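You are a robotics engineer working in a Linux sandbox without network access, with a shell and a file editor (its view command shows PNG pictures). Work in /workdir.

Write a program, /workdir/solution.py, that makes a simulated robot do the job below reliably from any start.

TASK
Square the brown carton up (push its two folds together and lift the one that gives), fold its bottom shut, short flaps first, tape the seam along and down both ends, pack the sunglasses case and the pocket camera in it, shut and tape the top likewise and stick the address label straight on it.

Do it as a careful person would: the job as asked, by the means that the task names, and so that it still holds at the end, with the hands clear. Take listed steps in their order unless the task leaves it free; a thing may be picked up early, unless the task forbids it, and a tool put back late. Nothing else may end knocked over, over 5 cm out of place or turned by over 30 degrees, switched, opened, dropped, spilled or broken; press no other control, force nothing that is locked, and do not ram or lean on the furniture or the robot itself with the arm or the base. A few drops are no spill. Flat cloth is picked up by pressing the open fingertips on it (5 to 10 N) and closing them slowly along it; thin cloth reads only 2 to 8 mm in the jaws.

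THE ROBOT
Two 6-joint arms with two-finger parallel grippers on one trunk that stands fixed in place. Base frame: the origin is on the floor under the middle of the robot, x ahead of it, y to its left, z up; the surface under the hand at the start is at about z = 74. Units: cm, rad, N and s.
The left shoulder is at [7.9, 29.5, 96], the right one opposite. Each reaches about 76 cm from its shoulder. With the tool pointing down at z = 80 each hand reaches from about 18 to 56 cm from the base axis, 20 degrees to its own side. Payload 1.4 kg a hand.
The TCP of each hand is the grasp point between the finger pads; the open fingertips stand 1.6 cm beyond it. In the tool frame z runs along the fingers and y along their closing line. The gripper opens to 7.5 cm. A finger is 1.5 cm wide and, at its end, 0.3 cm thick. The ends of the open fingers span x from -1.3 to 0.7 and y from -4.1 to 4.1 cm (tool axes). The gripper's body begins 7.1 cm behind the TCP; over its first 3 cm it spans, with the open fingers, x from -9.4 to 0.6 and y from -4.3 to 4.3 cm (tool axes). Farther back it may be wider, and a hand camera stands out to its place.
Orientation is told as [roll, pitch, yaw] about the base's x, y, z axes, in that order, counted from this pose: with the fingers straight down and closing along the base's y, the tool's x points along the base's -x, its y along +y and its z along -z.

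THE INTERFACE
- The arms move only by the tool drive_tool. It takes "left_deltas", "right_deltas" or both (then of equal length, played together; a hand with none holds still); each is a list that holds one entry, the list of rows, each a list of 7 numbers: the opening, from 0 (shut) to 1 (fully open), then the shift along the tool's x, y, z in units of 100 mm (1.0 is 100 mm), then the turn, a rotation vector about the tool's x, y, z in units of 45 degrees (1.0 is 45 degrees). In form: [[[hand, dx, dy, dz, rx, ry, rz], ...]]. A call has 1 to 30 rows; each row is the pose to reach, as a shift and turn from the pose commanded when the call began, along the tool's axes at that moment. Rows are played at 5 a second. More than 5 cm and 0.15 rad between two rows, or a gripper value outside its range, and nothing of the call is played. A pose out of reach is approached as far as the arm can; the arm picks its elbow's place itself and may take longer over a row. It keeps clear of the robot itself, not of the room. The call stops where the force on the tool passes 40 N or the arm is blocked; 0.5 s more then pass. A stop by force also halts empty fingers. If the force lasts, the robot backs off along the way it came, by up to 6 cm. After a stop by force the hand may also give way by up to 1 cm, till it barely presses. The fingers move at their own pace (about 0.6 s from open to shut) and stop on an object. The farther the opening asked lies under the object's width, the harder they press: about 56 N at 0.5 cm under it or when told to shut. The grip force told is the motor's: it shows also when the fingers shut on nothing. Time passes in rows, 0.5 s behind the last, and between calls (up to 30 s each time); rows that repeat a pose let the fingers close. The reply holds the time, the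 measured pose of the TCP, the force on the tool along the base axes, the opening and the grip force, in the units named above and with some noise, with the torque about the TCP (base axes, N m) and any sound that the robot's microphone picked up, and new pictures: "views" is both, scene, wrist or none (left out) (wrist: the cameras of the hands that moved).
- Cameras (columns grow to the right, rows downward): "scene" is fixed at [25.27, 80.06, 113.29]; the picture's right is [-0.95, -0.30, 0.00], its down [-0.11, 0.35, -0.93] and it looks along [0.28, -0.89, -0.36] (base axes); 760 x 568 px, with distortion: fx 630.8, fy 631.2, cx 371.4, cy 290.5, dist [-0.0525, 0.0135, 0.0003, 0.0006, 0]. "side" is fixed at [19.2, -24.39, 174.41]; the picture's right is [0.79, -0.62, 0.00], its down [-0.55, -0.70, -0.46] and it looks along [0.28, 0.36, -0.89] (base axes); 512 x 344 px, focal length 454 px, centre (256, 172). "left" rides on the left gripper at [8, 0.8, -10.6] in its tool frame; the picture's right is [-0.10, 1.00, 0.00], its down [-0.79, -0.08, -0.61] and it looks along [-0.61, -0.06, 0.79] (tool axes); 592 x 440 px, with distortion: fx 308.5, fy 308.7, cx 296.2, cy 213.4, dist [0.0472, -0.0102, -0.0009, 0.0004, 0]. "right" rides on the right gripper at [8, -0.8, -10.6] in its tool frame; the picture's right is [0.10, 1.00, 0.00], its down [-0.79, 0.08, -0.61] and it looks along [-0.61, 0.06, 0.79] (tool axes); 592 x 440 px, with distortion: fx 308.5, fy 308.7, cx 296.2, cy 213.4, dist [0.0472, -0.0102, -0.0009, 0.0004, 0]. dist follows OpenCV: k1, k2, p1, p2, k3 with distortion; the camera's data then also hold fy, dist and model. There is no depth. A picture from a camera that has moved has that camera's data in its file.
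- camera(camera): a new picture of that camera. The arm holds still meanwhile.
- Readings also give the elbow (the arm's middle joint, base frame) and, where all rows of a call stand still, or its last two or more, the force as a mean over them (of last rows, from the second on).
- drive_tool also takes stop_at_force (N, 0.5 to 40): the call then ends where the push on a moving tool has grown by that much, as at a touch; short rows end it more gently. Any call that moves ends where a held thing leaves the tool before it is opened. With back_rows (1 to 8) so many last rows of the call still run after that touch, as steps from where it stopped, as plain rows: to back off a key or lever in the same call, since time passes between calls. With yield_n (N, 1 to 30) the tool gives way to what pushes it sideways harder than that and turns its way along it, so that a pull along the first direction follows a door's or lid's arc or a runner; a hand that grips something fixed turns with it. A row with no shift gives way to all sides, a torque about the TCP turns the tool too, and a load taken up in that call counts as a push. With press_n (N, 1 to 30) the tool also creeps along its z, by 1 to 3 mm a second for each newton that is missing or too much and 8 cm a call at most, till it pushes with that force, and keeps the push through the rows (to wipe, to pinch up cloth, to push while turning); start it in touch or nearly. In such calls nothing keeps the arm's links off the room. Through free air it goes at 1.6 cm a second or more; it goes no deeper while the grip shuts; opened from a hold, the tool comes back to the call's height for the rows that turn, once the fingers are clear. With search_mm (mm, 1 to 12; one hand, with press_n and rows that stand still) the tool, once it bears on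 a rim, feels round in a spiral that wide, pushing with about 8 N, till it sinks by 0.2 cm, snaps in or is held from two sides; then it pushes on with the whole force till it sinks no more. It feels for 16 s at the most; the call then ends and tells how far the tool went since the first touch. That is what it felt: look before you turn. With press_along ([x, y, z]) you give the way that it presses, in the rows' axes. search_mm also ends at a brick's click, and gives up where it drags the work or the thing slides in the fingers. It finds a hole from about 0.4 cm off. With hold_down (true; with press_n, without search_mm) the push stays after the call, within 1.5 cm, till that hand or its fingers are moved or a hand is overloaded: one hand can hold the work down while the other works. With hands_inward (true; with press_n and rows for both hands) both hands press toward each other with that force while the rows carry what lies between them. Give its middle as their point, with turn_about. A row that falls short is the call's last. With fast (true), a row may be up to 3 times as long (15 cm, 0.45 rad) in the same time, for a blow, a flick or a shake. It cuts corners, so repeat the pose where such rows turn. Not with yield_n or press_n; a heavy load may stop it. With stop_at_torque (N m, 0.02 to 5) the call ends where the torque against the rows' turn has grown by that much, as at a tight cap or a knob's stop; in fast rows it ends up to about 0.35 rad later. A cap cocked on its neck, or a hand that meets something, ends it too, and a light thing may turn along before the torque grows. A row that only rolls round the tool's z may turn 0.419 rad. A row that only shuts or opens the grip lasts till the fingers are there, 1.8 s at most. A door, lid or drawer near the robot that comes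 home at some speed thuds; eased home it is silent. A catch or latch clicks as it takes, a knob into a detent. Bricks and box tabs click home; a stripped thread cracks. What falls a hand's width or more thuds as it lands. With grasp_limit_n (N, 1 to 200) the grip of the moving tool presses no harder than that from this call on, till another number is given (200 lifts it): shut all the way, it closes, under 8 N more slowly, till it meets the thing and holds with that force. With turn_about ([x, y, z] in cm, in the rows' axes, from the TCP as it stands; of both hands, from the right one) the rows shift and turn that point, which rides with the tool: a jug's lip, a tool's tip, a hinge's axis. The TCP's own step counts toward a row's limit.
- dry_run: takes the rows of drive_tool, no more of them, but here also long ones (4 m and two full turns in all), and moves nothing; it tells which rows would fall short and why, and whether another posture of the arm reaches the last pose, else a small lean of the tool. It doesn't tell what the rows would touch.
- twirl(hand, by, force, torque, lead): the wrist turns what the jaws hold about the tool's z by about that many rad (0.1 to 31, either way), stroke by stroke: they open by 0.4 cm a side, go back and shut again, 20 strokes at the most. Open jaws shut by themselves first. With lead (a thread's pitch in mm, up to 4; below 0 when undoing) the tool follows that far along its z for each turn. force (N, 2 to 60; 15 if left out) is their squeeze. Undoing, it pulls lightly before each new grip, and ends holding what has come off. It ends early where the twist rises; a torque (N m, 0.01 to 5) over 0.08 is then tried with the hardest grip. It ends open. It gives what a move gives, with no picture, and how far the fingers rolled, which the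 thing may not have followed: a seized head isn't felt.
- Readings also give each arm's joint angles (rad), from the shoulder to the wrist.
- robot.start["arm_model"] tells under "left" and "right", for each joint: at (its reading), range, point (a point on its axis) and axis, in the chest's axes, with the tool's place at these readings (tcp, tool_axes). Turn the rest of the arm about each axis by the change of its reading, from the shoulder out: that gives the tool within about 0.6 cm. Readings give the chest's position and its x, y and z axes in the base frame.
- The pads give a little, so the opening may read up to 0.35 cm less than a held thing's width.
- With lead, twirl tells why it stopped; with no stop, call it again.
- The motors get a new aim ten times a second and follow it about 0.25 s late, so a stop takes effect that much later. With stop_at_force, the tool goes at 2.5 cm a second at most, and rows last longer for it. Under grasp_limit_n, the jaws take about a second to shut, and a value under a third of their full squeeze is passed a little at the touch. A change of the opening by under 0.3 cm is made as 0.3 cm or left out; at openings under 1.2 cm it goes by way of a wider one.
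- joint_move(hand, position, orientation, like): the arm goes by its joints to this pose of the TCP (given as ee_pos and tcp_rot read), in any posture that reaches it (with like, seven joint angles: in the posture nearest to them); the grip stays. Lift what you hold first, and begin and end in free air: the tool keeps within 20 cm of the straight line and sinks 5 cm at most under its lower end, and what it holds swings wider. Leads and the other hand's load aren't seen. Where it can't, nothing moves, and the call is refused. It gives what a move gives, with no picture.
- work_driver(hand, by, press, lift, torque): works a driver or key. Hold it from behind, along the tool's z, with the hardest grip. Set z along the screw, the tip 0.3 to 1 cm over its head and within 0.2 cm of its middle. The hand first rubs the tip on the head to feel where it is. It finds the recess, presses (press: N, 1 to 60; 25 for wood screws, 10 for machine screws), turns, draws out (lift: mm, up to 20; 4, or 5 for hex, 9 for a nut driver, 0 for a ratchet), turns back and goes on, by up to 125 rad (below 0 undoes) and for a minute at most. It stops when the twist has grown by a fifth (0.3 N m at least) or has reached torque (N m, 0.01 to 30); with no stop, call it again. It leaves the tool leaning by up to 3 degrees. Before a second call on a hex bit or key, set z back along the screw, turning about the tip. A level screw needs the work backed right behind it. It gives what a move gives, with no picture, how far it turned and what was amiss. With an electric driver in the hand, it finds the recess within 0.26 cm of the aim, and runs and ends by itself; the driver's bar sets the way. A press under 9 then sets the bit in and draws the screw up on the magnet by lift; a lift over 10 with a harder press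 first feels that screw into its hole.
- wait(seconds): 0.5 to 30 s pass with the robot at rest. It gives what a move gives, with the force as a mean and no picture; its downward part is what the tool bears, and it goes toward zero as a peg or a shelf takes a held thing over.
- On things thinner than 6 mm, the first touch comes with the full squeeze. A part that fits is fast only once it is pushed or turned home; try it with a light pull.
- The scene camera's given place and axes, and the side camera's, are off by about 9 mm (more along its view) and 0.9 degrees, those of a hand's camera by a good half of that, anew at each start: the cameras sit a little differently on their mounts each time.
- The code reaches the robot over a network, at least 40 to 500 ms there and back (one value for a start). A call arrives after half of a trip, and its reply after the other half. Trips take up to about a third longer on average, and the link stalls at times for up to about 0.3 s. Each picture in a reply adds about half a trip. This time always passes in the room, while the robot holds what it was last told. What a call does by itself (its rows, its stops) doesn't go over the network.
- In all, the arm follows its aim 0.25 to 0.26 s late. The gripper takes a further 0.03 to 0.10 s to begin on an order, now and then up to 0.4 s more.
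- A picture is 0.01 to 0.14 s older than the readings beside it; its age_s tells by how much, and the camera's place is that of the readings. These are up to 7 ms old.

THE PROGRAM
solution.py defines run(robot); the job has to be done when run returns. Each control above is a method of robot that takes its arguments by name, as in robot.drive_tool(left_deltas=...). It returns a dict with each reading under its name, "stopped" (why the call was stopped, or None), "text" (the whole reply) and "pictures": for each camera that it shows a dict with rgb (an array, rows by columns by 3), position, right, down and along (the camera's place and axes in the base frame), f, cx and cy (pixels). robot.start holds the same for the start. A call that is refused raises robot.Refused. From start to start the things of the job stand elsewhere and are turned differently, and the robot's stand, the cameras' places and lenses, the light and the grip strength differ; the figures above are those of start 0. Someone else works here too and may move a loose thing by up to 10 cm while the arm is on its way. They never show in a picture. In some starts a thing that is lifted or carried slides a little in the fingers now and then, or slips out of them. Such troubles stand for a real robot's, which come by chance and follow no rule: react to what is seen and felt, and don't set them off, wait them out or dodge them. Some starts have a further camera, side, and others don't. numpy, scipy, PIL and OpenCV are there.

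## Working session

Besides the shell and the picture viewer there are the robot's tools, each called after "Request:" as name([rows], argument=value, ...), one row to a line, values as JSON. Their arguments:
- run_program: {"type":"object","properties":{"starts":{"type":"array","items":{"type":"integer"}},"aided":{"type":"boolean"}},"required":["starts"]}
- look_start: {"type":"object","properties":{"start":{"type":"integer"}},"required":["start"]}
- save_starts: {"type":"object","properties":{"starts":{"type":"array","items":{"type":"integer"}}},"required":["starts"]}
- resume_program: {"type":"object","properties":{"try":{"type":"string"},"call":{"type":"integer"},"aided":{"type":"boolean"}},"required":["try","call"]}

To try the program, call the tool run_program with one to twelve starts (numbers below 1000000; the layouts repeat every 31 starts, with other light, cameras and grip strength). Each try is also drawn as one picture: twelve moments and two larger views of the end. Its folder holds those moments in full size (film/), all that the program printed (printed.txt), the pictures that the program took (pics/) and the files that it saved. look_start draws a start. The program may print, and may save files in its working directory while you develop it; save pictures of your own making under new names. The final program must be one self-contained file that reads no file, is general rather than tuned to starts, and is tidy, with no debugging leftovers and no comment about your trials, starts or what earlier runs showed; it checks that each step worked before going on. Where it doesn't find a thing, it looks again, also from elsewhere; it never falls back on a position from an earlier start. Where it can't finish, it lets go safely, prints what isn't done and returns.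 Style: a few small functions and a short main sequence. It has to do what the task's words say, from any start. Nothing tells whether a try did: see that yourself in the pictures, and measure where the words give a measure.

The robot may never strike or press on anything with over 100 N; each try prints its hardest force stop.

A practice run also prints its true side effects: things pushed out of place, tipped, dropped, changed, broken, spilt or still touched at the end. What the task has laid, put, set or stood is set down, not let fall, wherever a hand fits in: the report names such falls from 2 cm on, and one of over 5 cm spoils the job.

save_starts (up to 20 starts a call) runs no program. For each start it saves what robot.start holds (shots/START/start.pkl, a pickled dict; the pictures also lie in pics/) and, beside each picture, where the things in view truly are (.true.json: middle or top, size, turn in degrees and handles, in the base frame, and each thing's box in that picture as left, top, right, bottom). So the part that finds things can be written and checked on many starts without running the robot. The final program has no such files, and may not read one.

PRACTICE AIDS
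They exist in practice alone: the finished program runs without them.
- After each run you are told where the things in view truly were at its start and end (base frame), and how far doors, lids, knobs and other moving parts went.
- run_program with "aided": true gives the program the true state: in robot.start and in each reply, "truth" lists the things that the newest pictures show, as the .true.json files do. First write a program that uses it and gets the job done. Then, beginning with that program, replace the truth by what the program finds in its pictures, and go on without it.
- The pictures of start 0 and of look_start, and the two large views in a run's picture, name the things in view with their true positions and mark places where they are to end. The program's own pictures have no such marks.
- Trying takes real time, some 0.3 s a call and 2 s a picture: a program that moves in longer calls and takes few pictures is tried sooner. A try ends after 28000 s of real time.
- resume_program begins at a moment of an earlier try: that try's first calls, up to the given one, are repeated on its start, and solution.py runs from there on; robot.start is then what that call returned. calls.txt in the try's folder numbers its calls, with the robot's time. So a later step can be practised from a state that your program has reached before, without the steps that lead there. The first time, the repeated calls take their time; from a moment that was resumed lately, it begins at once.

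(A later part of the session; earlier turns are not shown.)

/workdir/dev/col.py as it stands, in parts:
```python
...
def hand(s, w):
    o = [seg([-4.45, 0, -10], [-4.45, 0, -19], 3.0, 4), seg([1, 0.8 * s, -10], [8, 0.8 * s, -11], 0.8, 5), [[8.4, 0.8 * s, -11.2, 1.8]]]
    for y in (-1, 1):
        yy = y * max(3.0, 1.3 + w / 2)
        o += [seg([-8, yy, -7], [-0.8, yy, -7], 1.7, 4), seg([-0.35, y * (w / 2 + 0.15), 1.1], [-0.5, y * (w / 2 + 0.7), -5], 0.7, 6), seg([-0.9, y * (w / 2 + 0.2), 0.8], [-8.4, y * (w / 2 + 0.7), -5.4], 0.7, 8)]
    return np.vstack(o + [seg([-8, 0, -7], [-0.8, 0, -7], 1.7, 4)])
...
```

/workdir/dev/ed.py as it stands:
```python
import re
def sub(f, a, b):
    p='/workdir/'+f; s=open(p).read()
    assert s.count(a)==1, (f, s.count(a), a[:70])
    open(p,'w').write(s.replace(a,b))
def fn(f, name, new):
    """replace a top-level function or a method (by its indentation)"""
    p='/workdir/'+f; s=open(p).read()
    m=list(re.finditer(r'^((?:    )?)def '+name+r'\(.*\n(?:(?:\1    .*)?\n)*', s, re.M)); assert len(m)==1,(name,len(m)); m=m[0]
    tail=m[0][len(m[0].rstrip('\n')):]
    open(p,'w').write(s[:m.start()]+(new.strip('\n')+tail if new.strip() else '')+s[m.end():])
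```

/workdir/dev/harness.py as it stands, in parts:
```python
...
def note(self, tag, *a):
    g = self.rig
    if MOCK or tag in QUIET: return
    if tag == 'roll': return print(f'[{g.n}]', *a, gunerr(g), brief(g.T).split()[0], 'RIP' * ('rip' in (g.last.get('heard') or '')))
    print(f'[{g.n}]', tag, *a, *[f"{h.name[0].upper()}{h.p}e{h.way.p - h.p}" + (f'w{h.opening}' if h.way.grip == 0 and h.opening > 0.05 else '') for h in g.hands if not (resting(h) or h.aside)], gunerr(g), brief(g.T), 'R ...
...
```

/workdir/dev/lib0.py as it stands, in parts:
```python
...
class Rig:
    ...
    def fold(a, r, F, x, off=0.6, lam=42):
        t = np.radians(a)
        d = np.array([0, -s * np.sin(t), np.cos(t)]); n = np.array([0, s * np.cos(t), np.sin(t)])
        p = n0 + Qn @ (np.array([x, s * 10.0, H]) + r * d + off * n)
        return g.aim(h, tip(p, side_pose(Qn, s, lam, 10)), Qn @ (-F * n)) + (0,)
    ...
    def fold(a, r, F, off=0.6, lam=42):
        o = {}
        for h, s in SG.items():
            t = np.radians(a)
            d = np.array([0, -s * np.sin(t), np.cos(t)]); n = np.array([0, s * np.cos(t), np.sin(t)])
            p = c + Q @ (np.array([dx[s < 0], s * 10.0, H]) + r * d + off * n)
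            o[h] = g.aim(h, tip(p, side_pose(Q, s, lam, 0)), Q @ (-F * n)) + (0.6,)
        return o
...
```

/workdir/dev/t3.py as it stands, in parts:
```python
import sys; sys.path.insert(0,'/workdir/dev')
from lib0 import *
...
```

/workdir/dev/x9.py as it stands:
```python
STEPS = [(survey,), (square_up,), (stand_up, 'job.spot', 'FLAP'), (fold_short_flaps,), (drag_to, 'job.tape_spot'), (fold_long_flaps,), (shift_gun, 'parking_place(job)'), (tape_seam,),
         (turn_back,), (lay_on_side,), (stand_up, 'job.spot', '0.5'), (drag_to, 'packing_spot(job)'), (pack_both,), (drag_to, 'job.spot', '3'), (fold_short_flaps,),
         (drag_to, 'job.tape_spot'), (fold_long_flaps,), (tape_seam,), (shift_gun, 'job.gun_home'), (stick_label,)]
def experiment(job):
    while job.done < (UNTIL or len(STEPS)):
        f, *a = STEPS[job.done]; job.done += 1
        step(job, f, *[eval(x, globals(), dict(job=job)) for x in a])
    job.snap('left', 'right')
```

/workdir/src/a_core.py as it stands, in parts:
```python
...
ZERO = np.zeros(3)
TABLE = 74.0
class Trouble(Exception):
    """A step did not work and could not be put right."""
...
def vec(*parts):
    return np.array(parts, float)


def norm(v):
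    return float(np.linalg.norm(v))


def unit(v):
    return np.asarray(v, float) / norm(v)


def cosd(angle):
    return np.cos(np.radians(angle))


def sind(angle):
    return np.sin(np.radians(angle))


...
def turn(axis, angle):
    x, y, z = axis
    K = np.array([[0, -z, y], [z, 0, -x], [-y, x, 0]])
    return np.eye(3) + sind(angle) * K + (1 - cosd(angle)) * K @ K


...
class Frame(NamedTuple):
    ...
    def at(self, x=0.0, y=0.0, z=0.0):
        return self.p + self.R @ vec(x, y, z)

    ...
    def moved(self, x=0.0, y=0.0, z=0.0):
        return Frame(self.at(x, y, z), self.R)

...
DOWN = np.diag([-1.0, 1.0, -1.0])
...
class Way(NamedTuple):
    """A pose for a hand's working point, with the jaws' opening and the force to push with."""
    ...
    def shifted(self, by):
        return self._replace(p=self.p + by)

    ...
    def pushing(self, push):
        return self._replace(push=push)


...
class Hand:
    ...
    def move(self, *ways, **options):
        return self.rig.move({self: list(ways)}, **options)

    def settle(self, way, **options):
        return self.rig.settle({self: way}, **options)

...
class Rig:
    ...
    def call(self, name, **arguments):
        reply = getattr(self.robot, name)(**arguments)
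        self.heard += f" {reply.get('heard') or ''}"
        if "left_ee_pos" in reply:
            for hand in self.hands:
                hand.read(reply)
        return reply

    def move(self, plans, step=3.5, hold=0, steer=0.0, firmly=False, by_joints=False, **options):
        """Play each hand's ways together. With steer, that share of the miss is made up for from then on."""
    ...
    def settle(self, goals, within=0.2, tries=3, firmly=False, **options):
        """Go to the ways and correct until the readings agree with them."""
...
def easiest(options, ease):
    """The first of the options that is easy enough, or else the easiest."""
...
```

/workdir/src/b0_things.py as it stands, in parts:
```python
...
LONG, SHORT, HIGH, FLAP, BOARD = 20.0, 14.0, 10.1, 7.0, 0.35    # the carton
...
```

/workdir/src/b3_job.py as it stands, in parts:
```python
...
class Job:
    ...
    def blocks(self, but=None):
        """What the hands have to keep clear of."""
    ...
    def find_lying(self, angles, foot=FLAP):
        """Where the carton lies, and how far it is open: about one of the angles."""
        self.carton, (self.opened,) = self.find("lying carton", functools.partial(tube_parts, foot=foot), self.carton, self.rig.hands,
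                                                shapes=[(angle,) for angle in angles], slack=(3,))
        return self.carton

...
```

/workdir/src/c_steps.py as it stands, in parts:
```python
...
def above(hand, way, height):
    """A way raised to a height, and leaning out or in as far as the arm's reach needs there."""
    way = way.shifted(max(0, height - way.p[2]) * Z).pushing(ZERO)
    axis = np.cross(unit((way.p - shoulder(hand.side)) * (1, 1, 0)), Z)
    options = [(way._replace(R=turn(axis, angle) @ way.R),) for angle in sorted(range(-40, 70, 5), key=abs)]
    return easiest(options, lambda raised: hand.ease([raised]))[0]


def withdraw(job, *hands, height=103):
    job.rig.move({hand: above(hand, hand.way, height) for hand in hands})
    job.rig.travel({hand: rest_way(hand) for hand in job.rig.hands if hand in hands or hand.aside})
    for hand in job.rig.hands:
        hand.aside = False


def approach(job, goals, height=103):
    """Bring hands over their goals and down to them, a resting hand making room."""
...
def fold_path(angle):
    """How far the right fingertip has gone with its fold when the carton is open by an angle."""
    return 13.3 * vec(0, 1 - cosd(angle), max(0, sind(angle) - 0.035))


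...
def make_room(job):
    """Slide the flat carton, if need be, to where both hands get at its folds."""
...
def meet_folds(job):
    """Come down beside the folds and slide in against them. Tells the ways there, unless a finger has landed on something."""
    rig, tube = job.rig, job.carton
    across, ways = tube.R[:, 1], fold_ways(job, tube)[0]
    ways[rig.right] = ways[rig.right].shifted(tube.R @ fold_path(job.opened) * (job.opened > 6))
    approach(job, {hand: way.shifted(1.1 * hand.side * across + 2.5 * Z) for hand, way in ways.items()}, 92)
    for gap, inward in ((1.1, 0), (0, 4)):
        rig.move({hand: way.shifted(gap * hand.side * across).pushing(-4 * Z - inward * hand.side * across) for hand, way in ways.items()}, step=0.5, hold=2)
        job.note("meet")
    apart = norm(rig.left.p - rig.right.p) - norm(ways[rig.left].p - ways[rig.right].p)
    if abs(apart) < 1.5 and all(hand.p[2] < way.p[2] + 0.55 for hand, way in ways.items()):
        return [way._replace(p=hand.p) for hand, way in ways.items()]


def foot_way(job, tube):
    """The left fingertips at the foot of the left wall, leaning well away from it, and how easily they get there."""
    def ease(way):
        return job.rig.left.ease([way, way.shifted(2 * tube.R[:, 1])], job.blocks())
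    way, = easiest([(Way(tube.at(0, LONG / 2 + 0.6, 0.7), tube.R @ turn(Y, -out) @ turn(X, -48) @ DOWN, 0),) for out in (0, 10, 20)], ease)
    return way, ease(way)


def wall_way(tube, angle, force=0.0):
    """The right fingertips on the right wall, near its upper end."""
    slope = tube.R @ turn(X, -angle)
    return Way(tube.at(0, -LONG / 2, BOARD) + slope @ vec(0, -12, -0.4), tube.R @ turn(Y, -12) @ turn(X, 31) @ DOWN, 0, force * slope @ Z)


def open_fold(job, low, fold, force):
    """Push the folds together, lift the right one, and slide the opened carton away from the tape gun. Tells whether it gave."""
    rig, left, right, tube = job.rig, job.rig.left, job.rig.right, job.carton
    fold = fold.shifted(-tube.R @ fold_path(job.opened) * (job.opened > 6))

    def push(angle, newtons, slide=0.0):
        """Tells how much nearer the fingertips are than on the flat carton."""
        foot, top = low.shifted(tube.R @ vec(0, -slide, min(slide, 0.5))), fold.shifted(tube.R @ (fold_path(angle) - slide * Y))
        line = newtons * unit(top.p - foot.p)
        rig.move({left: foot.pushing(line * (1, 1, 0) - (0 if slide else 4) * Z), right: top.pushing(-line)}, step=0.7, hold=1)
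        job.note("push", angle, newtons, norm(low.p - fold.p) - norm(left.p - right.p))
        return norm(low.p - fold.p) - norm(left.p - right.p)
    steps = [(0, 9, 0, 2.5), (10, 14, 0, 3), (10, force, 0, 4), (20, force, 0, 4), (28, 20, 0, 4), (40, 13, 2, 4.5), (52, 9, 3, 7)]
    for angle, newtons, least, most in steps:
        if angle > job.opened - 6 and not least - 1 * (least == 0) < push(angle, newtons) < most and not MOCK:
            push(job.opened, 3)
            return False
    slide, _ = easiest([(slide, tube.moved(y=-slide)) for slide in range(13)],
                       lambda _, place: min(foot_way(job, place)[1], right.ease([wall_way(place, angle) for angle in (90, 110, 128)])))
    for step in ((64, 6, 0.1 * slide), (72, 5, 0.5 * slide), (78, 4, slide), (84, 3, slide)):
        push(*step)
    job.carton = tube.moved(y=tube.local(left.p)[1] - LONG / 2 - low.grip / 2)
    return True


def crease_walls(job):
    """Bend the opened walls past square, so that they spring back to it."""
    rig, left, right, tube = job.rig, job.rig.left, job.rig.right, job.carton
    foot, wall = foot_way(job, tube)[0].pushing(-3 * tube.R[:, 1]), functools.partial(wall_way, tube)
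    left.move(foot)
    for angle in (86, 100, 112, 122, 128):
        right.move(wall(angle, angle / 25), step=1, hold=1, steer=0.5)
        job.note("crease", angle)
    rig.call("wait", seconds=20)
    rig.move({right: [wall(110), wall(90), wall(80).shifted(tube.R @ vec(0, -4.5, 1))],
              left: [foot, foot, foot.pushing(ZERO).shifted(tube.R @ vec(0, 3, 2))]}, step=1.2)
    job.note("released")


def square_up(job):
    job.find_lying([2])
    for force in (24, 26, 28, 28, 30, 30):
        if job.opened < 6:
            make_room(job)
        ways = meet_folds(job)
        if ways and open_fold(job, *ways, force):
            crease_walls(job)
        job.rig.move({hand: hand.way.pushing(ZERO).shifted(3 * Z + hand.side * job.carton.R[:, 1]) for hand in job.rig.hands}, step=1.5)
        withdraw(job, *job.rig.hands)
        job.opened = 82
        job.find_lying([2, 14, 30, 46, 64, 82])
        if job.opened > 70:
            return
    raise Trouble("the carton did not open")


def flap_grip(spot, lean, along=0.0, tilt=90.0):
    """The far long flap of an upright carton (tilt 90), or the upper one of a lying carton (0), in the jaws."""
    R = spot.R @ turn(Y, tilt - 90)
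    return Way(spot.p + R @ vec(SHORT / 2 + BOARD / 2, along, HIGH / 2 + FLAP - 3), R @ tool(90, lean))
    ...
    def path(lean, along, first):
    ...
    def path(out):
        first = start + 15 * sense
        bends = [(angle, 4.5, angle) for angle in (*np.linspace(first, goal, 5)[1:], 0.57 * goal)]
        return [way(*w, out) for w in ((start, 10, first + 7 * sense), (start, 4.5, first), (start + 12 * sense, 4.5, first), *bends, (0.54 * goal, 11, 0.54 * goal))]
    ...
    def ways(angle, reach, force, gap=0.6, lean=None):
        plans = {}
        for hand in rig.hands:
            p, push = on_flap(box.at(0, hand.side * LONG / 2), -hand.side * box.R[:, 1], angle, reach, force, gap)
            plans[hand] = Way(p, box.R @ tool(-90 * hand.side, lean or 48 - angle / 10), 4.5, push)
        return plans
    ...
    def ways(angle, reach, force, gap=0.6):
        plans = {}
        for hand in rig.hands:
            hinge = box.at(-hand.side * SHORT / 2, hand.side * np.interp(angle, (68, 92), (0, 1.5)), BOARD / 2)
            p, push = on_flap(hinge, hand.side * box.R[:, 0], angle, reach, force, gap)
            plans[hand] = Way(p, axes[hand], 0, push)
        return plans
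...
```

```bash
cd /workdir && python3 - <<'EOF'
import sys; sys.path.insert(0,'/workdir/dev')
from ed import *
A='src/a_core.py'; C='src/c_steps.py'; J='src/b3_job.py'
sub(C,'''    ways[rig.right] = ways[rig.right].shifted(tube.R @ fold_path(job.opened) * (job.opened > 6))
''','')
fn(C,'foot_way','')
fn(C,'wall_way','')
fn(C,'open_fold','''
def open_fold(job, low, fold, force):
    """Push the folds together and lift the right one. If it does not give, lower it again."""
    rig, left, right = job.rig, job.rig.left, job.rig.right

    def push(angle, newtons):
        """Tells how much nearer the fingertips are than on the flat carton."""
        top = fold.shifted(job.carton.R @ fold_path(angle))
        line = newtons * unit(top.p - low.p)
        rig.move({left: low.pushing(line * (1, 1, 0) - 4 * Z), right: top.pushing(-line)}, step=0.7, hold=1)
        job.note("push", angle, newtons, norm(low.p - fold.p) - norm(left.p - right.p))
        return norm(low.p - fold.p) - norm(left.p - right.p)
    for angle, newtons, least, most in [(0, 9, -1, 2.5), (10, 14, -1, 3), (10, force, -1, 4), (20, force, -1, 4), (28, 19, -1, 4), (40, 11, 1.5, 4), (52, 7, 2, 7)]:
        nearer = push(angle, newtons)
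        if nearer < least and not MOCK:
            push(10, 3)
        if not least < nearer < most and not MOCK:
            break


def foot_way(job, tube, lean):
    """The left fingertips at the foot of the left wall, leaning away from it, and how easily they get there."""
    def ease(way):
        return job.rig.left.ease([way, way.shifted(lean / 25 * tube.R[:, 1])], job.blocks())
    way, = easiest([(Way(tube.at(0, LONG / 2 + 0.4, 0.4), tube.R @ turn(Y, -out) @ turn(X, -lean) @ DOWN, 0),) for out in (10, 0, 20)], ease)
    return way, ease(way)


def corner_way(tube, angle, spread=4.5):
    """The right jaws astride the opened carton's upper right edge."""
    lean = np.interp(angle, (20, 60), (19, 31))
    corner = vec(0, -LONG / 2 - BOARD - SHORT * cosd(angle), 2 * BOARD + SHORT * sind(angle))
    lower_tip = corner + spread * sind(lean) * vec(0, np.tan(np.radians(min(lean, 90 - angle))), -1)
    return Way(tube.at(*lower_tip + spread / 2 * turn(X, lean) @ Y), tube.R @ turn(Y, -12) @ turn(X, lean) @ DOWN, spread)
''')
fn(C,'crease_walls','''
def crease_walls(job):
    """Slide the opened carton away from the tape gun and bend its walls past square, so that they spring back to it."""
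    rig, left, right, tube = job.rig, job.rig.left, job.rig.right, job.carton
    across, sliding_at = tube.R[:, 1], max(55, job.opened + 8)

    def ease(slide):
        return min(foot_way(job, tube.moved(y=-slide), 48)[1], right.ease([corner_way(tube.moved(y=-slide), angle) for angle in (90, 110, 135)]))

    def squeeze(angle, slide, lean):
        foot, corner = foot_way(job, tube.moved(y=-slide), lean)[0], corner_way(tube.moved(y=-slide), angle)
        diagonal = tube.R @ vec(0, LONG + SHORT * cosd(angle), -SHORT * sind(angle))
        push = diagonal * min(5 + 3 * (angle - job.opened), 50) / (LONG * SHORT * sind(angle))
        return {left: foot.pushing(-push * (1, 1, 0)), right: corner.pushing(push)}
    slide, = easiest([(slide,) for slide in range(13)], ease)
    lean = 19 if slide else 48
    start = {hand: way.pushing(ZERO).shifted(1.5 * hand.side * across) for hand, way in squeeze(job.opened, 0, lean).items()}
    approach(job, {hand: way.shifted(3 * Z) for hand, way in start.items()}, 96)
    rig.move({left: start[left], right: start[right].shifted(0.5 * Z)}, step=1)
    steps = [(angle, 0, lean) for angle in np.arange(job.opened, sliding_at, 10)] + [(sliding_at, slide * k / 3, lean) for k in (1, 2, 3)]
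    for step in steps + [(angle, slide, 48) for angle in np.linspace(sliding_at, 104, 6)]:
        rig.settle(squeeze(*step), within=0.8, tries=2, firmly=True, step=1)
        job.note("crease", *step)
    job.carton, left.bias, right.bias = tube.moved(y=-slide), ZERO, ZERO
    right.move(right.way.pushing(2 * across - 12 * Z), hold=1)
    job.note("steep")
    left.move(left.way.pushing(ZERO).shifted(9 * across + 11 * Z))
    job.note("left gone")
    right.move(*(corner_way(job.carton, angle).pushing(-10 * Z) for angle in (120, 137)), step=0.7)
    rig.call("wait", seconds=20)
    job.note("pressed")
    right.move(*(corner_way(job.carton, angle).pushing(-force * Z) for angle, force in ((115, 3), (95, 0))), step=1)
    job.note("released")
''')
fn(C,'square_up','''
def square_up(job):
    job.find_lying([2])
    for force in (23, 25, 27, 29, 30, 30, 30, 30):
        if job.opened > 8:
            crease_walls(job)
        else:
            make_room(job)
            if ways := meet_folds(job):
                open_fold(job, *ways, force)
        job.rig.move({hand: hand.way.pushing(ZERO).shifted(4 * Z + hand.side * job.carton.R[:, 1]) for hand in job.rig.hands}, step=1)
        withdraw(job, *job.rig.hands)
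        job.opened = 90
        job.find_lying([2, 14, 28, 42, 58, 74, 90])
        if job.opened > 80:
            return
    raise Trouble("the carton did not open")
''')
sub('dev/mock',"    return guess,k.get('shapes',[()])[-1]","    S=k.get('shapes',[()]); job.k=getattr(job,'k',0)+(len(S)>1)\n    return guess,S[2 if job.k==1 and len(S)>1 else -1]")
EOF
U=2 dev/mk x9.py && dev/mock 2>&1 | cut -c1-150 | tail
```

```text
calls 49 seconds 90.8
square_up l.reach 9 8:-26.4@1044 5:-4.3@1044 3:-1.5@1044 13:-1.3@1044 4:-1.1@1044
crease_walls l.reach 1 8:-21.5@1026
crease_walls l.things 2 18:-0.4@1018 25:-0.0@1018
make_room r.deck 1 19:0.5@946
meet_folds r.deck 1 19:0.0@959
```

```bash
cd /workdir && python3 - <<'EOF'
import sys; sys.path.insert(0,'/workdir/dev')
from ed import *
C='src/c_steps.py'
sub(C,'''left.move(left.way.pushing(ZERO).shifted(9 * across + 11 * Z))''','''left.move(above(left, foot_way(job, job.carton, 25)[0].shifted(10 * across), TABLE + 15))''')
EOF
U=2 dev/mk x9.py && dev/mock 2>&1 | cut -c1-150 | tail;  dev/mk x9.py
```

```text
calls 49 seconds 91.0
crease_walls l.things 2 18:-0.4@1018 25:-0.0@1018
make_room r.deck 1 19:0.5@946
meet_folds r.deck 1 19:0.0@959
```

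Request:
run_program(starts=[4,17,8], aided=true)

```text
start 4: the program ran to its end; ended at 1194 s after 619 calls; force stops 6, the hardest at 48 N; side effects: none; picture: runs/067_start4/film.png
truly, at the start (base frame, cm): brown carton middle [48.3, 29.8, 74.2], turned -84.0 degrees; sunglasses case middle [47.9, -11.4, 77.1], turned -92.0 degrees; brown carton inside top [43.9, 29.4, 81.3], turned -84.0 degrees; pocket camera middle [39.6, -11.0, 76.9], turned -92.0 degrees; address label middle [59.7, -11.9, 82.7], turned -92.0 degrees; brown carton front bottom flap middle [39.7, 28.9, 74.2], turned to 0.0 degrees (shut 90.0, open 0.0); brown carton left bottom flap middle [39.8, 32.0, 74.8], turned to 0.0 degrees (shut 90.0, open 0.0); brown carton back bottom flap middle [41.2, 15.0, 75.1], turned to 0.0 degrees (shut 90.0, open 0.0); brown carton left wall middle [48.0, 32.8, 74.8], turned to 2.0 degrees (shut 90.0, open 0.0); brown carton back wall middle [49.8, 15.9, 75.1], turned to 178.0 degrees (shut 90.0, open 0.0); brown carton right wall middle [50.1, 12.9, 74.4], turned to 2.0 degrees (shut 90.0, open 0.0); brown carton left top flap middle [56.2, 33.7, 74.8], turned to 0.0 degrees (shut 90.0, open 0.0); brown carton front top flap middle [56.9, 30.8, 74.2], turned to 0.0 degrees (shut 90.0, open 0.0); brown carton back top flap middle [58.4, 16.8, 75.1], turned to 0.0 degrees (shut 90.0, open 0.0); brown carton right top flap middle [58.3, 13.8, 74.4], turned to -0.0 degrees (shut 90.0, open 0.0); blue tape gun middle [51.6, 52.3, 78.1], turned -3.0 degrees
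truly, at the end (base frame, cm): brown carton middle [42.8, 22.6, 79.3], turned -59.0 degrees; sunglasses case middle [32.2, 17.7, 76.6], turned 121.0 degrees; brown carton inside top [36.7, 18.9, 74.8], turned -59.0 degrees; pocket camera middle [39.6, -11.0, 76.9], turned -92.0 degrees; address label middle [59.7, -11.9, 82.7], turned -92.0 degrees; brown carton left top flap middle [31.6, 27.1, 87.5], turned to 6.7 degrees (shut 90.0, open 0.0); brown carton back top flap middle [33.7, 16.8, 84.8], turned to 82.2 degrees (shut 90.0, open 0.0); brown carton front top flap middle [42.9, 22.6, 87.9], turned to -1.3 degrees (shut 90.0, open 0.0); brown carton right top flap middle [41.8, 10.6, 87.4], turned to 9.1 degrees (shut 90.0, open 0.0); brown carton left wall middle [31.4, 27.5, 79.2], turned to 89.3 degrees (shut 90.0, open 0.0); brown carton back wall middle [30.6, 15.0, 79.2], turned to 90.7 degrees (shut 90.0, open 0.0); brown carton left bottom flap middle [33.3, 24.4, 74.5], turned to 89.7 degrees (shut 90.0, open 0.0); brown carton right wall middle [42.0, 10.1, 79.2], turned to 89.3 degrees (shut 90.0, open 0.0); brown carton back bottom flap middle [33.7, 16.8, 74.2], turned to 90.0 degrees (shut 90.0, open 0.0); brown carton front bottom flap middle [39.8, 20.7, 74.2], turned to 90.0 degrees (shut 90.0, open 0.0); brown carton right bottom flap middle [40.2, 13.1, 74.5], turned to 89.7 degrees (shut 90.0, open 0.0)
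truly, parts that move: brown carton front bottom flap turns from 90 (shut) to 0 (open) degrees: 0 at the start, -3.8 to 90.3 on the way, 90 at the end; brown carton left bottom flap turns from 90 (shut) to 0 (open) degrees: 0 at the start, 0 to 147.1 on the way, 89.7 at the end; brown carton back bottom flap turns from 90 (shut) to 0 (open) degrees: 0 at the start, -5 to 90.2 on the way, 90 at the end; brown carton left wall turns from 90 (shut) to 0 (open) degrees: 2 at the start, 2 to 135 on the way, 89.3 at the end; brown carton back wall turns from 90 (shut) to 0 (open) degrees: 178 at the start, 45 to 178 on the way, 90.7 at the end; brown carton right wall turns from 90 (shut) to 0 (open) degrees: 2 at the start, 2 to 135 on the way, 89.3 at the end; brown carton left top flap turns from 90 (shut) to 0 (open) degrees: 0 at the start, -0.2 to 21.3 on the way, 6.7 at the end; brown carton front top flap turns from 90 (shut) to 0 (open) degrees: 0 at the start, -2.9 to 5.8 on the way, -1.3 at the end

start 17: the program ran to its end; ended at 1510 s after 737 calls; force stops 0; side effects: none; picture: runs/067_start17/film.png
truly, at the start (base frame, cm): brown carton middle [49.5, 20.4, 74.2], turned -92.0 degrees; sunglasses case middle [41.4, -28.2, 77.1], turned -28.0 degrees; brown carton inside top [45.1, 20.5, 81.3], turned -92.0 degrees; pocket camera middle [37.5, -35.5, 76.9], turned -28.0 degrees; address label middle [46.9, -17.8, 82.7], turned -28.0 degrees; brown carton back bottom flap middle [40.5, 6.6, 75.1], turned to 0.0 degrees (shut 90.0, open 0.0); brown carton right bottom flap middle [40.8, 3.6, 74.4], turned to -0.0 degrees (shut 90.0, open 0.0); brown carton front bottom flap middle [40.9, 20.6, 74.2], turned to 0.0 degrees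 (shut 90.0, open 0.0); brown carton left bottom flap middle [41.4, 23.6, 74.8], turned to 0.0 degrees (shut 90.0, open 0.0); brown carton back wall middle [49.1, 6.4, 75.1], turned to 178.0 degrees (shut 90.0, open 0.0); brown carton right wall middle [49.0, 3.3, 74.4], turned to 2.0 degrees (shut 90.0, open 0.0); brown carton left wall middle [49.6, 23.4, 74.8], turned to 2.0 degrees (shut 90.0, open 0.0); brown carton back top flap middle [57.7, 6.1, 75.1], turned to 0.0 degrees (shut 90.0, open 0.0); lost property board middle [43.5, -24.2, 74.6], turned -28.0 degrees; brown carton front top flap middle [58.2, 20.1, 74.2], turned to 0.0 degrees (shut 90.0, open 0.0); brown carton left top flap middle [57.9, 23.1, 74.8], turned to 0.0 degrees (shut 90.0, open 0.0)
truly, at the end (base frame, cm): brown carton middle [44.3, 0.6, 79.2], turned -127.0 degrees; sunglasses case middle [36.6, 9.2, 76.6], turned -128.0 degrees; brown carton inside top [38.5, 4.9, 74.8], turned -127.0 degrees; pocket camera middle [42.7, 4.4, 76.3], turned -128.0 degrees; address label middle [39.9, 3.4, 84.5], turned -37.0 degrees; brown carton back top flap middle [35.4, 6.7, 84.3], turned to 90.3 degrees (shut 90.0, open 0.0); brown carton back wall middle [32.5, 8.8, 79.2], turned to 91.9 degrees (shut 90.0, open 0.0); brown carton right top flap middle [34.4, -0.5, 83.9], turned to 90.0 degrees (shut 90.0, open 0.0); brown carton left top flap middle [42.4, 9.9, 83.9], turned to 90.0 degrees (shut 90.0, open 0.0); brown carton front top flap middle [41.4, 2.7, 84.3], turned to 90.3 degrees (shut 90.0, open 0.0); brown carton right wall middle [32.3, -3.5, 79.2], turned to 88.1 degrees (shut 90.0, open 0.0); brown carton left wall middle [44.5, 12.9, 79.2], turned to 88.1 degrees (shut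 90.0, open 0.0); brown carton back bottom flap middle [35.4, 6.7, 74.2], turned to 90.0 degrees (shut 90.0, open 0.0); label feeder middle [48.1, -15.5, 78.9], turned -28.0 degrees; brown carton left bottom flap middle [42.4, 9.9, 74.5], turned to 89.7 degrees (shut 90.0, open 0.0); lost property board middle [43.5, -24.3, 74.6], turned -28.0 degrees
truly, parts that move: brown carton back bottom flap turns from 90 (shut) to 0 (open) degrees: 0 at the start, -23.7 to 90.4 on the way, 90 at the end; brown carton right bottom flap turns from 90 (shut) to 0 (open) degrees: -0 at the start, -0.1 to 148.6 on the way, 89.7 at the end; brown carton front bottom flap turns from 90 (shut) to 0 (open) degrees: 0 at the start, -3.2 to 90.4 on the way, 90 at the end; brown carton left bottom flap turns from 90 (shut) to 0 (open) degrees: 0 at the start, 0 to 147.7 on the way, 89.7 at the end; brown carton back wall turns from 90 (shut) to 0 (open) degrees: 178 at the start, 45 to 178 on the way, 91.9 at the end; brown carton right wall turns from 90 (shut) to 0 (open) degrees: 2 at the start, 2 to 135 on the way, 88.1 at the end; brown carton left wall turns from 90 (shut) to 0 (open) degrees: 2 at the start, 2 to 135 on the way, 88.1 at the end; brown carton back top flap turns from 90 (shut) to 0 (open) degrees: 0 at the start, -0.7 to 90.4 on the way, 90.3 at the end

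start 8: the program ran to its end; ended at 872 s after 512 calls; force stops 1, the hardest at 40 N; side effects: parcel left top is still touched; picture: runs/067_start8/film.png
truly, at the start (base frame, cm): brown carton middle [53.0, 26.6, 74.2], turned -109.0 degrees; sunglasses case middle [49.9, -12.2, 77.1], turned -88.0 degrees; brown carton inside top [48.8, 28.0, 81.3], turned -109.0 degrees; pocket camera middle [41.6, -12.4, 76.9], turned -88.0 degrees; address label middle [61.7, -11.8, 82.7], turned -88.0 degrees; brown carton back bottom flap middle [40.3, 16.1, 75.1], turned to 0.0 degrees (shut 90.0, open 0.0); brown carton front bottom flap middle [44.8, 29.3, 74.2], turned to 0.0 degrees (shut 90.0, open 0.0); brown carton right bottom flap middle [39.8, 13.1, 74.4], turned to -0.0 degrees (shut 90.0, open 0.0); brown carton left bottom flap middle [46.2, 32.1, 74.8], turned to 0.0 degrees (shut 90.0, open 0.0); brown carton back wall middle [48.5, 13.3, 75.1], turned to 178.0 degrees (shut 90.0, open 0.0); brown carton left wall middle [54.0, 29.4, 74.8], turned to 2.0 degrees (shut 90.0, open 0.0); brown carton back top flap middle [56.7, 10.5, 75.1], turned to 0.0 degrees (shut 90.0, open 0.0); brown carton right top flap middle [55.4, 7.8, 74.4], turned to -0.0 degrees (shut 90.0, open 0.0); brown carton front top flap middle [61.2, 23.8, 74.2], turned to 0.0 degrees (shut 90.0, open 0.0); brown carton left top flap middle [61.8, 26.8, 74.8], turned to 0.0 degrees (shut 90.0, open 0.0); blue tape gun middle [54.1, 47.2, 78.1], turned -1.0 degrees
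truly, at the end (base frame, cm): brown carton middle [28.8, 14.7, 77.9], turned -3.0 degrees; sunglasses case middle [27.1, 6.0, 74.7], turned -25.0 degrees; brown carton inside top [29.7, 7.5, 73.5], turned -3.0 degrees; pocket camera middle [41.6, -12.4, 76.9], turned -88.0 degrees; address label middle [61.7, -11.8, 82.7], turned -88.0 degrees; brown carton front top flap middle [26.3, 14.6, 86.2], turned to 1.3 degrees (shut 90.0, open 0.0); brown carton right top flap middle [36.1, 7.0, 88.7], turned to 1.5 degrees (shut 90.0, open 0.0); brown carton back top flap middle [26.3, 0.8, 86.1], turned to 7.5 degrees (shut 90.0, open 0.0); brown carton left top flap middle [16.8, 8.0, 82.9], turned to 2.7 degrees (shut 90.0, open 0.0); brown carton right wall middle [38.5, 7.0, 80.8], turned to 87.2 degrees (shut 90.0, open 0.0); brown carton back wall middle [28.8, 0.3, 77.9], turned to 92.8 degrees (shut 90.0, open 0.0); brown carton right bottom flap middle [36.5, 7.0, 75.3], turned to 89.7 degrees (shut 90.0, open 0.0); brown carton front bottom flap middle [30.1, 11.1, 73.0], turned to 90.0 degrees (shut 90.0, open 0.0); brown carton left wall middle [19.0, 8.0, 75.0], turned to 87.2 degrees (shut 90.0, open 0.0); brown carton back bottom flap middle [30.4, 3.9, 73.1], turned to 90.0 degrees (shut 90.0, open 0.0); brown carton left bottom flap middle [23.8, 8.0, 71.5], turned to 89.7 degrees (shut 90.0, open 0.0)
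truly, parts that move: brown carton back bottom flap turns from 90 (shut) to 0 (open) degrees: 0 at the start, -13.3 to 90.4 on the way, 90 at the end; brown carton front bottom flap turns from 90 (shut) to 0 (open) degrees: 0 at the start, -2.6 to 90.4 on the way, 90 at the end; brown carton right bottom flap turns from 90 (shut) to 0 (open) degrees: -0 at the start, -0 to 148.1 on the way, 89.7 at the end; brown carton left bottom flap turns from 90 (shut) to 0 (open) degrees: 0 at the start, 0 to 147 on the way, 89.7 at the end; brown carton back wall turns from 90 (shut) to 0 (open) degrees: 178 at the start, 45 to 178 on the way, 92.8 at the end; brown carton left wall turns from 90 (shut) to 0 (open) degrees: 2 at the start, 2 to 135 on the way, 87.2 at the end; brown carton back top flap turns from 90 (shut) to 0 (open) degrees: 0 at the start, -3.5 to 20.4 on the way, 7.5 at the end; brown carton right top flap turns from 90 (shut) to 0 (open) degrees: -0 at the start, -0 to 2 on the way, 1.5 at the end
```

View /workdir/runs/067_start17/film.png

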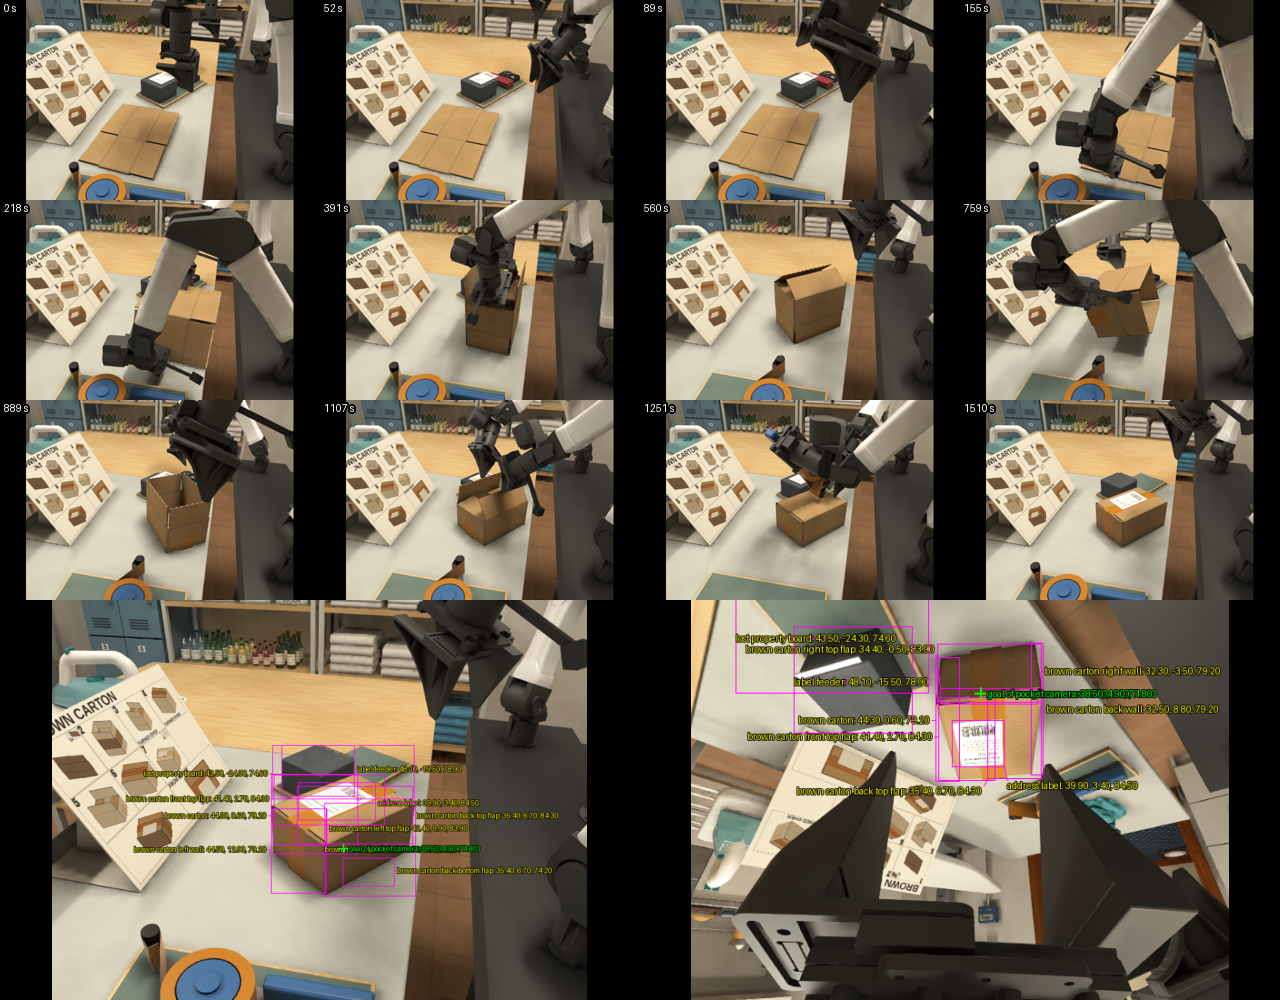

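```bash
cd /workdir; for s in 4 8; do dev/o 170 067_start$s | awk '/== lay_on_side/{f=1} /== pack_both/{f=0} f' | grep -v ' flaps' | head -30; done
```

```text
[390] == lay_on_side C[45.1,13.3,88.5]y-90t180 btf=1 ftf=-1 lw=87
[393] at flap R[34.6 12.7 88.6]e[0.1 0.1 -0.1] C[45.1,13.3,88.5]y-90t180 btf=1 ftf=-1 lw=87
[394] pinched R[34.7 12.7 91.4]e[0. 0.1 0.6]w0.3 C[44.9,13.3,89.3]y-91t168 btf=1 ftf=-3 lw=87
[395] upright R[43.9 9.7 90. ]e[0. 0.3 0.6]w0.3 C[44.7,10.2,80.3]y-90t92 btf=1 ftf=-2 lw=87
[400] == stand_up C[44.9,11.1,79.2]y-90t90 btf=1 ftf=1 lw=87
[403] seen carton [37. 10.5] -1 [-0. -2. 0. 9. -2.] q66 err[0.8 0.1]-1
[412] == drag_to C[43.3,16.5,79.2]y-55t90 ftf=1 lw=87
[415] seen carton [36.7 12. ] 35 [4. 6. -0. 3. -1.] q76 err[0.6 0.3]-0
[418] seen case [46.9 -11.9] -2 q97 err[0.4 -0.1]-0
[423] gripped [47.8, -11.4, 77.1] R[46.9 -11.7 76.7]e[0. -0.2 -0. ]w5.18 C[43.3,16.5,79.2]y-55t90 ftf=1 lw=87
[427] over R[36. 13.9 97. ]e[-0. 0. 0.1]w5.18 C[43.3,16.6,79.2]y-55t90 btf=1 ftf=1 lw=87
[429] down [36.7, 14.3, 88.7] R[36. 14.1 88.5]e[-0. -0.2 -0.4]w5.18 C[43.3,16.6,79.2]y-55t90 btf=1 ftf=1 lw=87
[430] down [36.8, 14.4, 83.3] R[36.1 14.1 83.1]e[0. -0.1 -0.2]w5.18 C[43.3,16.6,79.2]y-55t90 btf=1 ftf=1 lw=87
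[431] down [36.6, 14.0, 80.3] R[35.9 13.8 80.2]e[0.1 0.1 0.6]w5.18 C[43.3,16.6,79.2]y-55t90 btf=1 ftf=1 lw=87
[432] down [36.8, 14.1, 77.1] R[36. 14. 76.9]e[-0.1 -0.1 -0.3]w5.18 C[43.3,16.6,79.2]y-55t90 btf=1 ftf=1 lw=87
[433] released [36.9, 14.2, 76.6] R[36.1 14.1 76.8]e[-0.1 -0.2 -0.3] C[43.3,16.6,79.2]y-55t90 btf=1 ftf=1 lw=87
[435] slid [33.5, 11.8, 76.6] R[35.1 13.4 80.1]e[0. -0. 0.2] C[43.3,16.6,79.2]y-55t90 btf=1 lw=87
[441] seen carton [36.8 12.1] 35 [4. 6. -0. 3. 1.] q78 err[0.5 0.4]-0
[444] seen camera [38.7 -11.5] -3 q88 err[0.5 -0. ]-1
[449] gripped [39.6, -11.0, 76.9] R[40.1 -8.1 81.9]e[-1.4 -3.3 -5.8]w1.15 C[44.6,17.6,79.5]y-52t90 btf=20 lw=87 rtf=2
[450] STOP stopped in row 5 (right hand): the held thing left the tool; the commanded pose is now the measured one []
[453] over R[35.9 14.1 97. ]e[0.1 -0.1 0.1] C[39.8,20.5,79.2]y-29t90 btf=9 lw=87 rtf=-1
[455] down [39.6, -11.0, 76.9] R[35.8 14.1 88.4]e[0.2 -0. -0.3] C[39.8,20.5,79.2]y-29t90 btf=9 lw=87 rtf=-1
[456] down [39.6, -11.0, 76.9] R[37.1 15.8 86.8]e[-1. -1.7 -4. ] C[39.7,20.5,79.2]y-29t90 btf=22 lw=87 rtf=-1
[457] down [39.6, -11.0, 76.9] R[39.5 17.7 83.1]e[-1.2 -2. -3. ] C[41.0,18.7,79.2]y-37t90 btf=74 lw=87 rtf=-2
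[458] down [39.6, -11.0, 76.9] R[38.7 16.3 77. ]e[-0.4 -0.7 -1.1] C[41.2,17.6,79.2]y-40t90 btf=126 lw=87 rtf=-2
[459] released [39.6, -11.0, 76.9] R[38.5 15.8 76.2]e[-0.2 -0.1 -0.3] C[42.6,16.4,79.2]y-53t90 btf=142 lw=87 rtf=-1
[415] == lay_on_side C[47.3,12.1,88.5]y-92t180 btf=1 ftf=-1 lw=87
[418] at flap R[38.7 15.7 88.7]e[0.1 0.1 -0.2] C[47.3,12.1,88.5]y-92t180 btf=1 ftf=-1 lw=87
[419] pinched R[38.9 15.7 91.8]e[-0.1 0.1 0.2]w0.28 C[47.3,12.3,89.3]y-92t168 btf=1 ftf=-3 lw=87
[420] upright R[51. 12.2 90.3]e[-0.1 0.3 0.3]w0.28 C[49.3,9.0,80.0]y-91t92 btf=1 ftf=-2 lw=87
[425] == stand_up C[49.6,9.8,79.2]y-90t90 btf=1 lw=87
[428] seen carton [43.6 10. ] -1 [1. -1. 2. 10. 1.] q58 err[0.4 -0.1]-1
[431] seen carton [43.8 10.2] -1 [4. 8. 0. 7. 0.] q81 err[0.6 0.2]-1
[441] == drag_to C[46.1,14.8,79.2]y-56t90 lw=87
[444] seen carton [41.2 11.1] 37 [2. 5. 3. 2. 1.] q73 err[0.1 0. ]3
[447] seen case [51. -12.1] 3 q90 err[0.3 -0.4]1
[452] gripped [49.7, -12.2, 77.1] R[50.9 -12.2 76.7]e[0.1 0.1 0. ]w5.18 C[46.1,14.8,79.2]y-56t90 lw=87
[456] over R[40.4 13. 97.1]e[-0. 0.1 0. ]w5.18 C[46.1,14.8,79.2]y-56t90 lw=87
[458] down [39.0, 12.9, 87.7] R[40.4 13.1 88.1]e[0. -0.1 -0. ]w5.18 C[46.1,14.8,79.2]y-56t90 lw=87
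[459] down [39.1, 12.8, 82.5] R[40.4 13.1 83. ]e[0.1 0. -0.1]w5.18 C[46.1,14.8,79.2]y-56t90 lw=87
[460] down [39.1, 12.8, 79.9] R[40.3 13.1 80.4]e[0.1 -0. 0.4]w5.18 C[46.1,14.8,79.2]y-56t90 lw=87
[461] down [39.4, 13.2, 77.3] R[40.6 13.6 77.8]e[-0.2 -0.5 -1.2]w5.18 C[46.1,14.8,79.3]y-56t90 lw=87
[462] released [39.5, 13.3, 76.6] R[40.7 13.6 77.2]e[-0.3 -0.6 -0.7] C[46.2,14.8,79.2]y-56t90 lw=87
[464] slid [35.7, 10.3, 76.6] R[39.6 12.4 79.9]e[0. -0. 0.4] C[46.2,14.8,79.2]y-56t90 lw=87
[470] seen carton [41.5 11.1] 36 [2. 4. 3. 4. -0.] q80 err[0.3 0.1]2
[473] seen camera [42.7 -12.4] 3 q88 err[0.3 -0.5]1
[476] STOP stopped in row 6 (right hand): the force on the tool passed its limit at 40 N (the readings are from after the stop); the commanded pose is now the measured on
[478] gripped [41.6, -12.4, 76.9] R[46.3 -8.8 82.8]e[-3.6 -3.5 -6.7] C[38.5,16.2,79.3]y-19t90 btf=16 lw=87 rtf=2
[479] STOP stopped in row 7 (right hand): the held thing left the tool; the commanded pose is now the measured one []
[481] over R[40.8 12.9 97.1]e[-0. 0.1 -0. ] C[32.9,15.0,79.5]y-18t98 btf=8 ltf=3 lw=87 rtf=1
[483] down [41.6, -12.4, 76.9] R[40.7 13.1 88.2]e[0.1 -0.1 -0.1] C[32.9,15.0,79.5]y-18t98 btf=8 ltf=3 lw=87 rtf=1
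[484] down [41.6, -12.4, 76.9] R[41.8 13.9 84.2]e[-0.9 -0.7 -1.3] C[32.3,15.0,79.0]y-15t96 btf=8 ltf=3 lw=87 rtf=1
[485] down [41.6, -12.4, 76.9] R[43.7 14.9 80.8]e[-0.7 -0.3 -0.7] C[31.8,15.3,78.8]y-13t95 btf=8 ltf=3 lw=87 rtf=2
[486] down [41.6, -12.4, 76.9] R[43.6 15.8 78.6]e[-0.5 -1.2 -2.6] C[29.3,15.1,78.3]y-7t92 btf=8 ltf=1 lw=87 rtf=2
[487] released [41.6, -12.4, 76.9] R[44.8 15.7 77.8]e[-1.8 -1.1 -1.8] C[28.3,14.9,78.3]y-5t91 btf=8 ftf=1 ltf=3 lw=87 rtf=1
```

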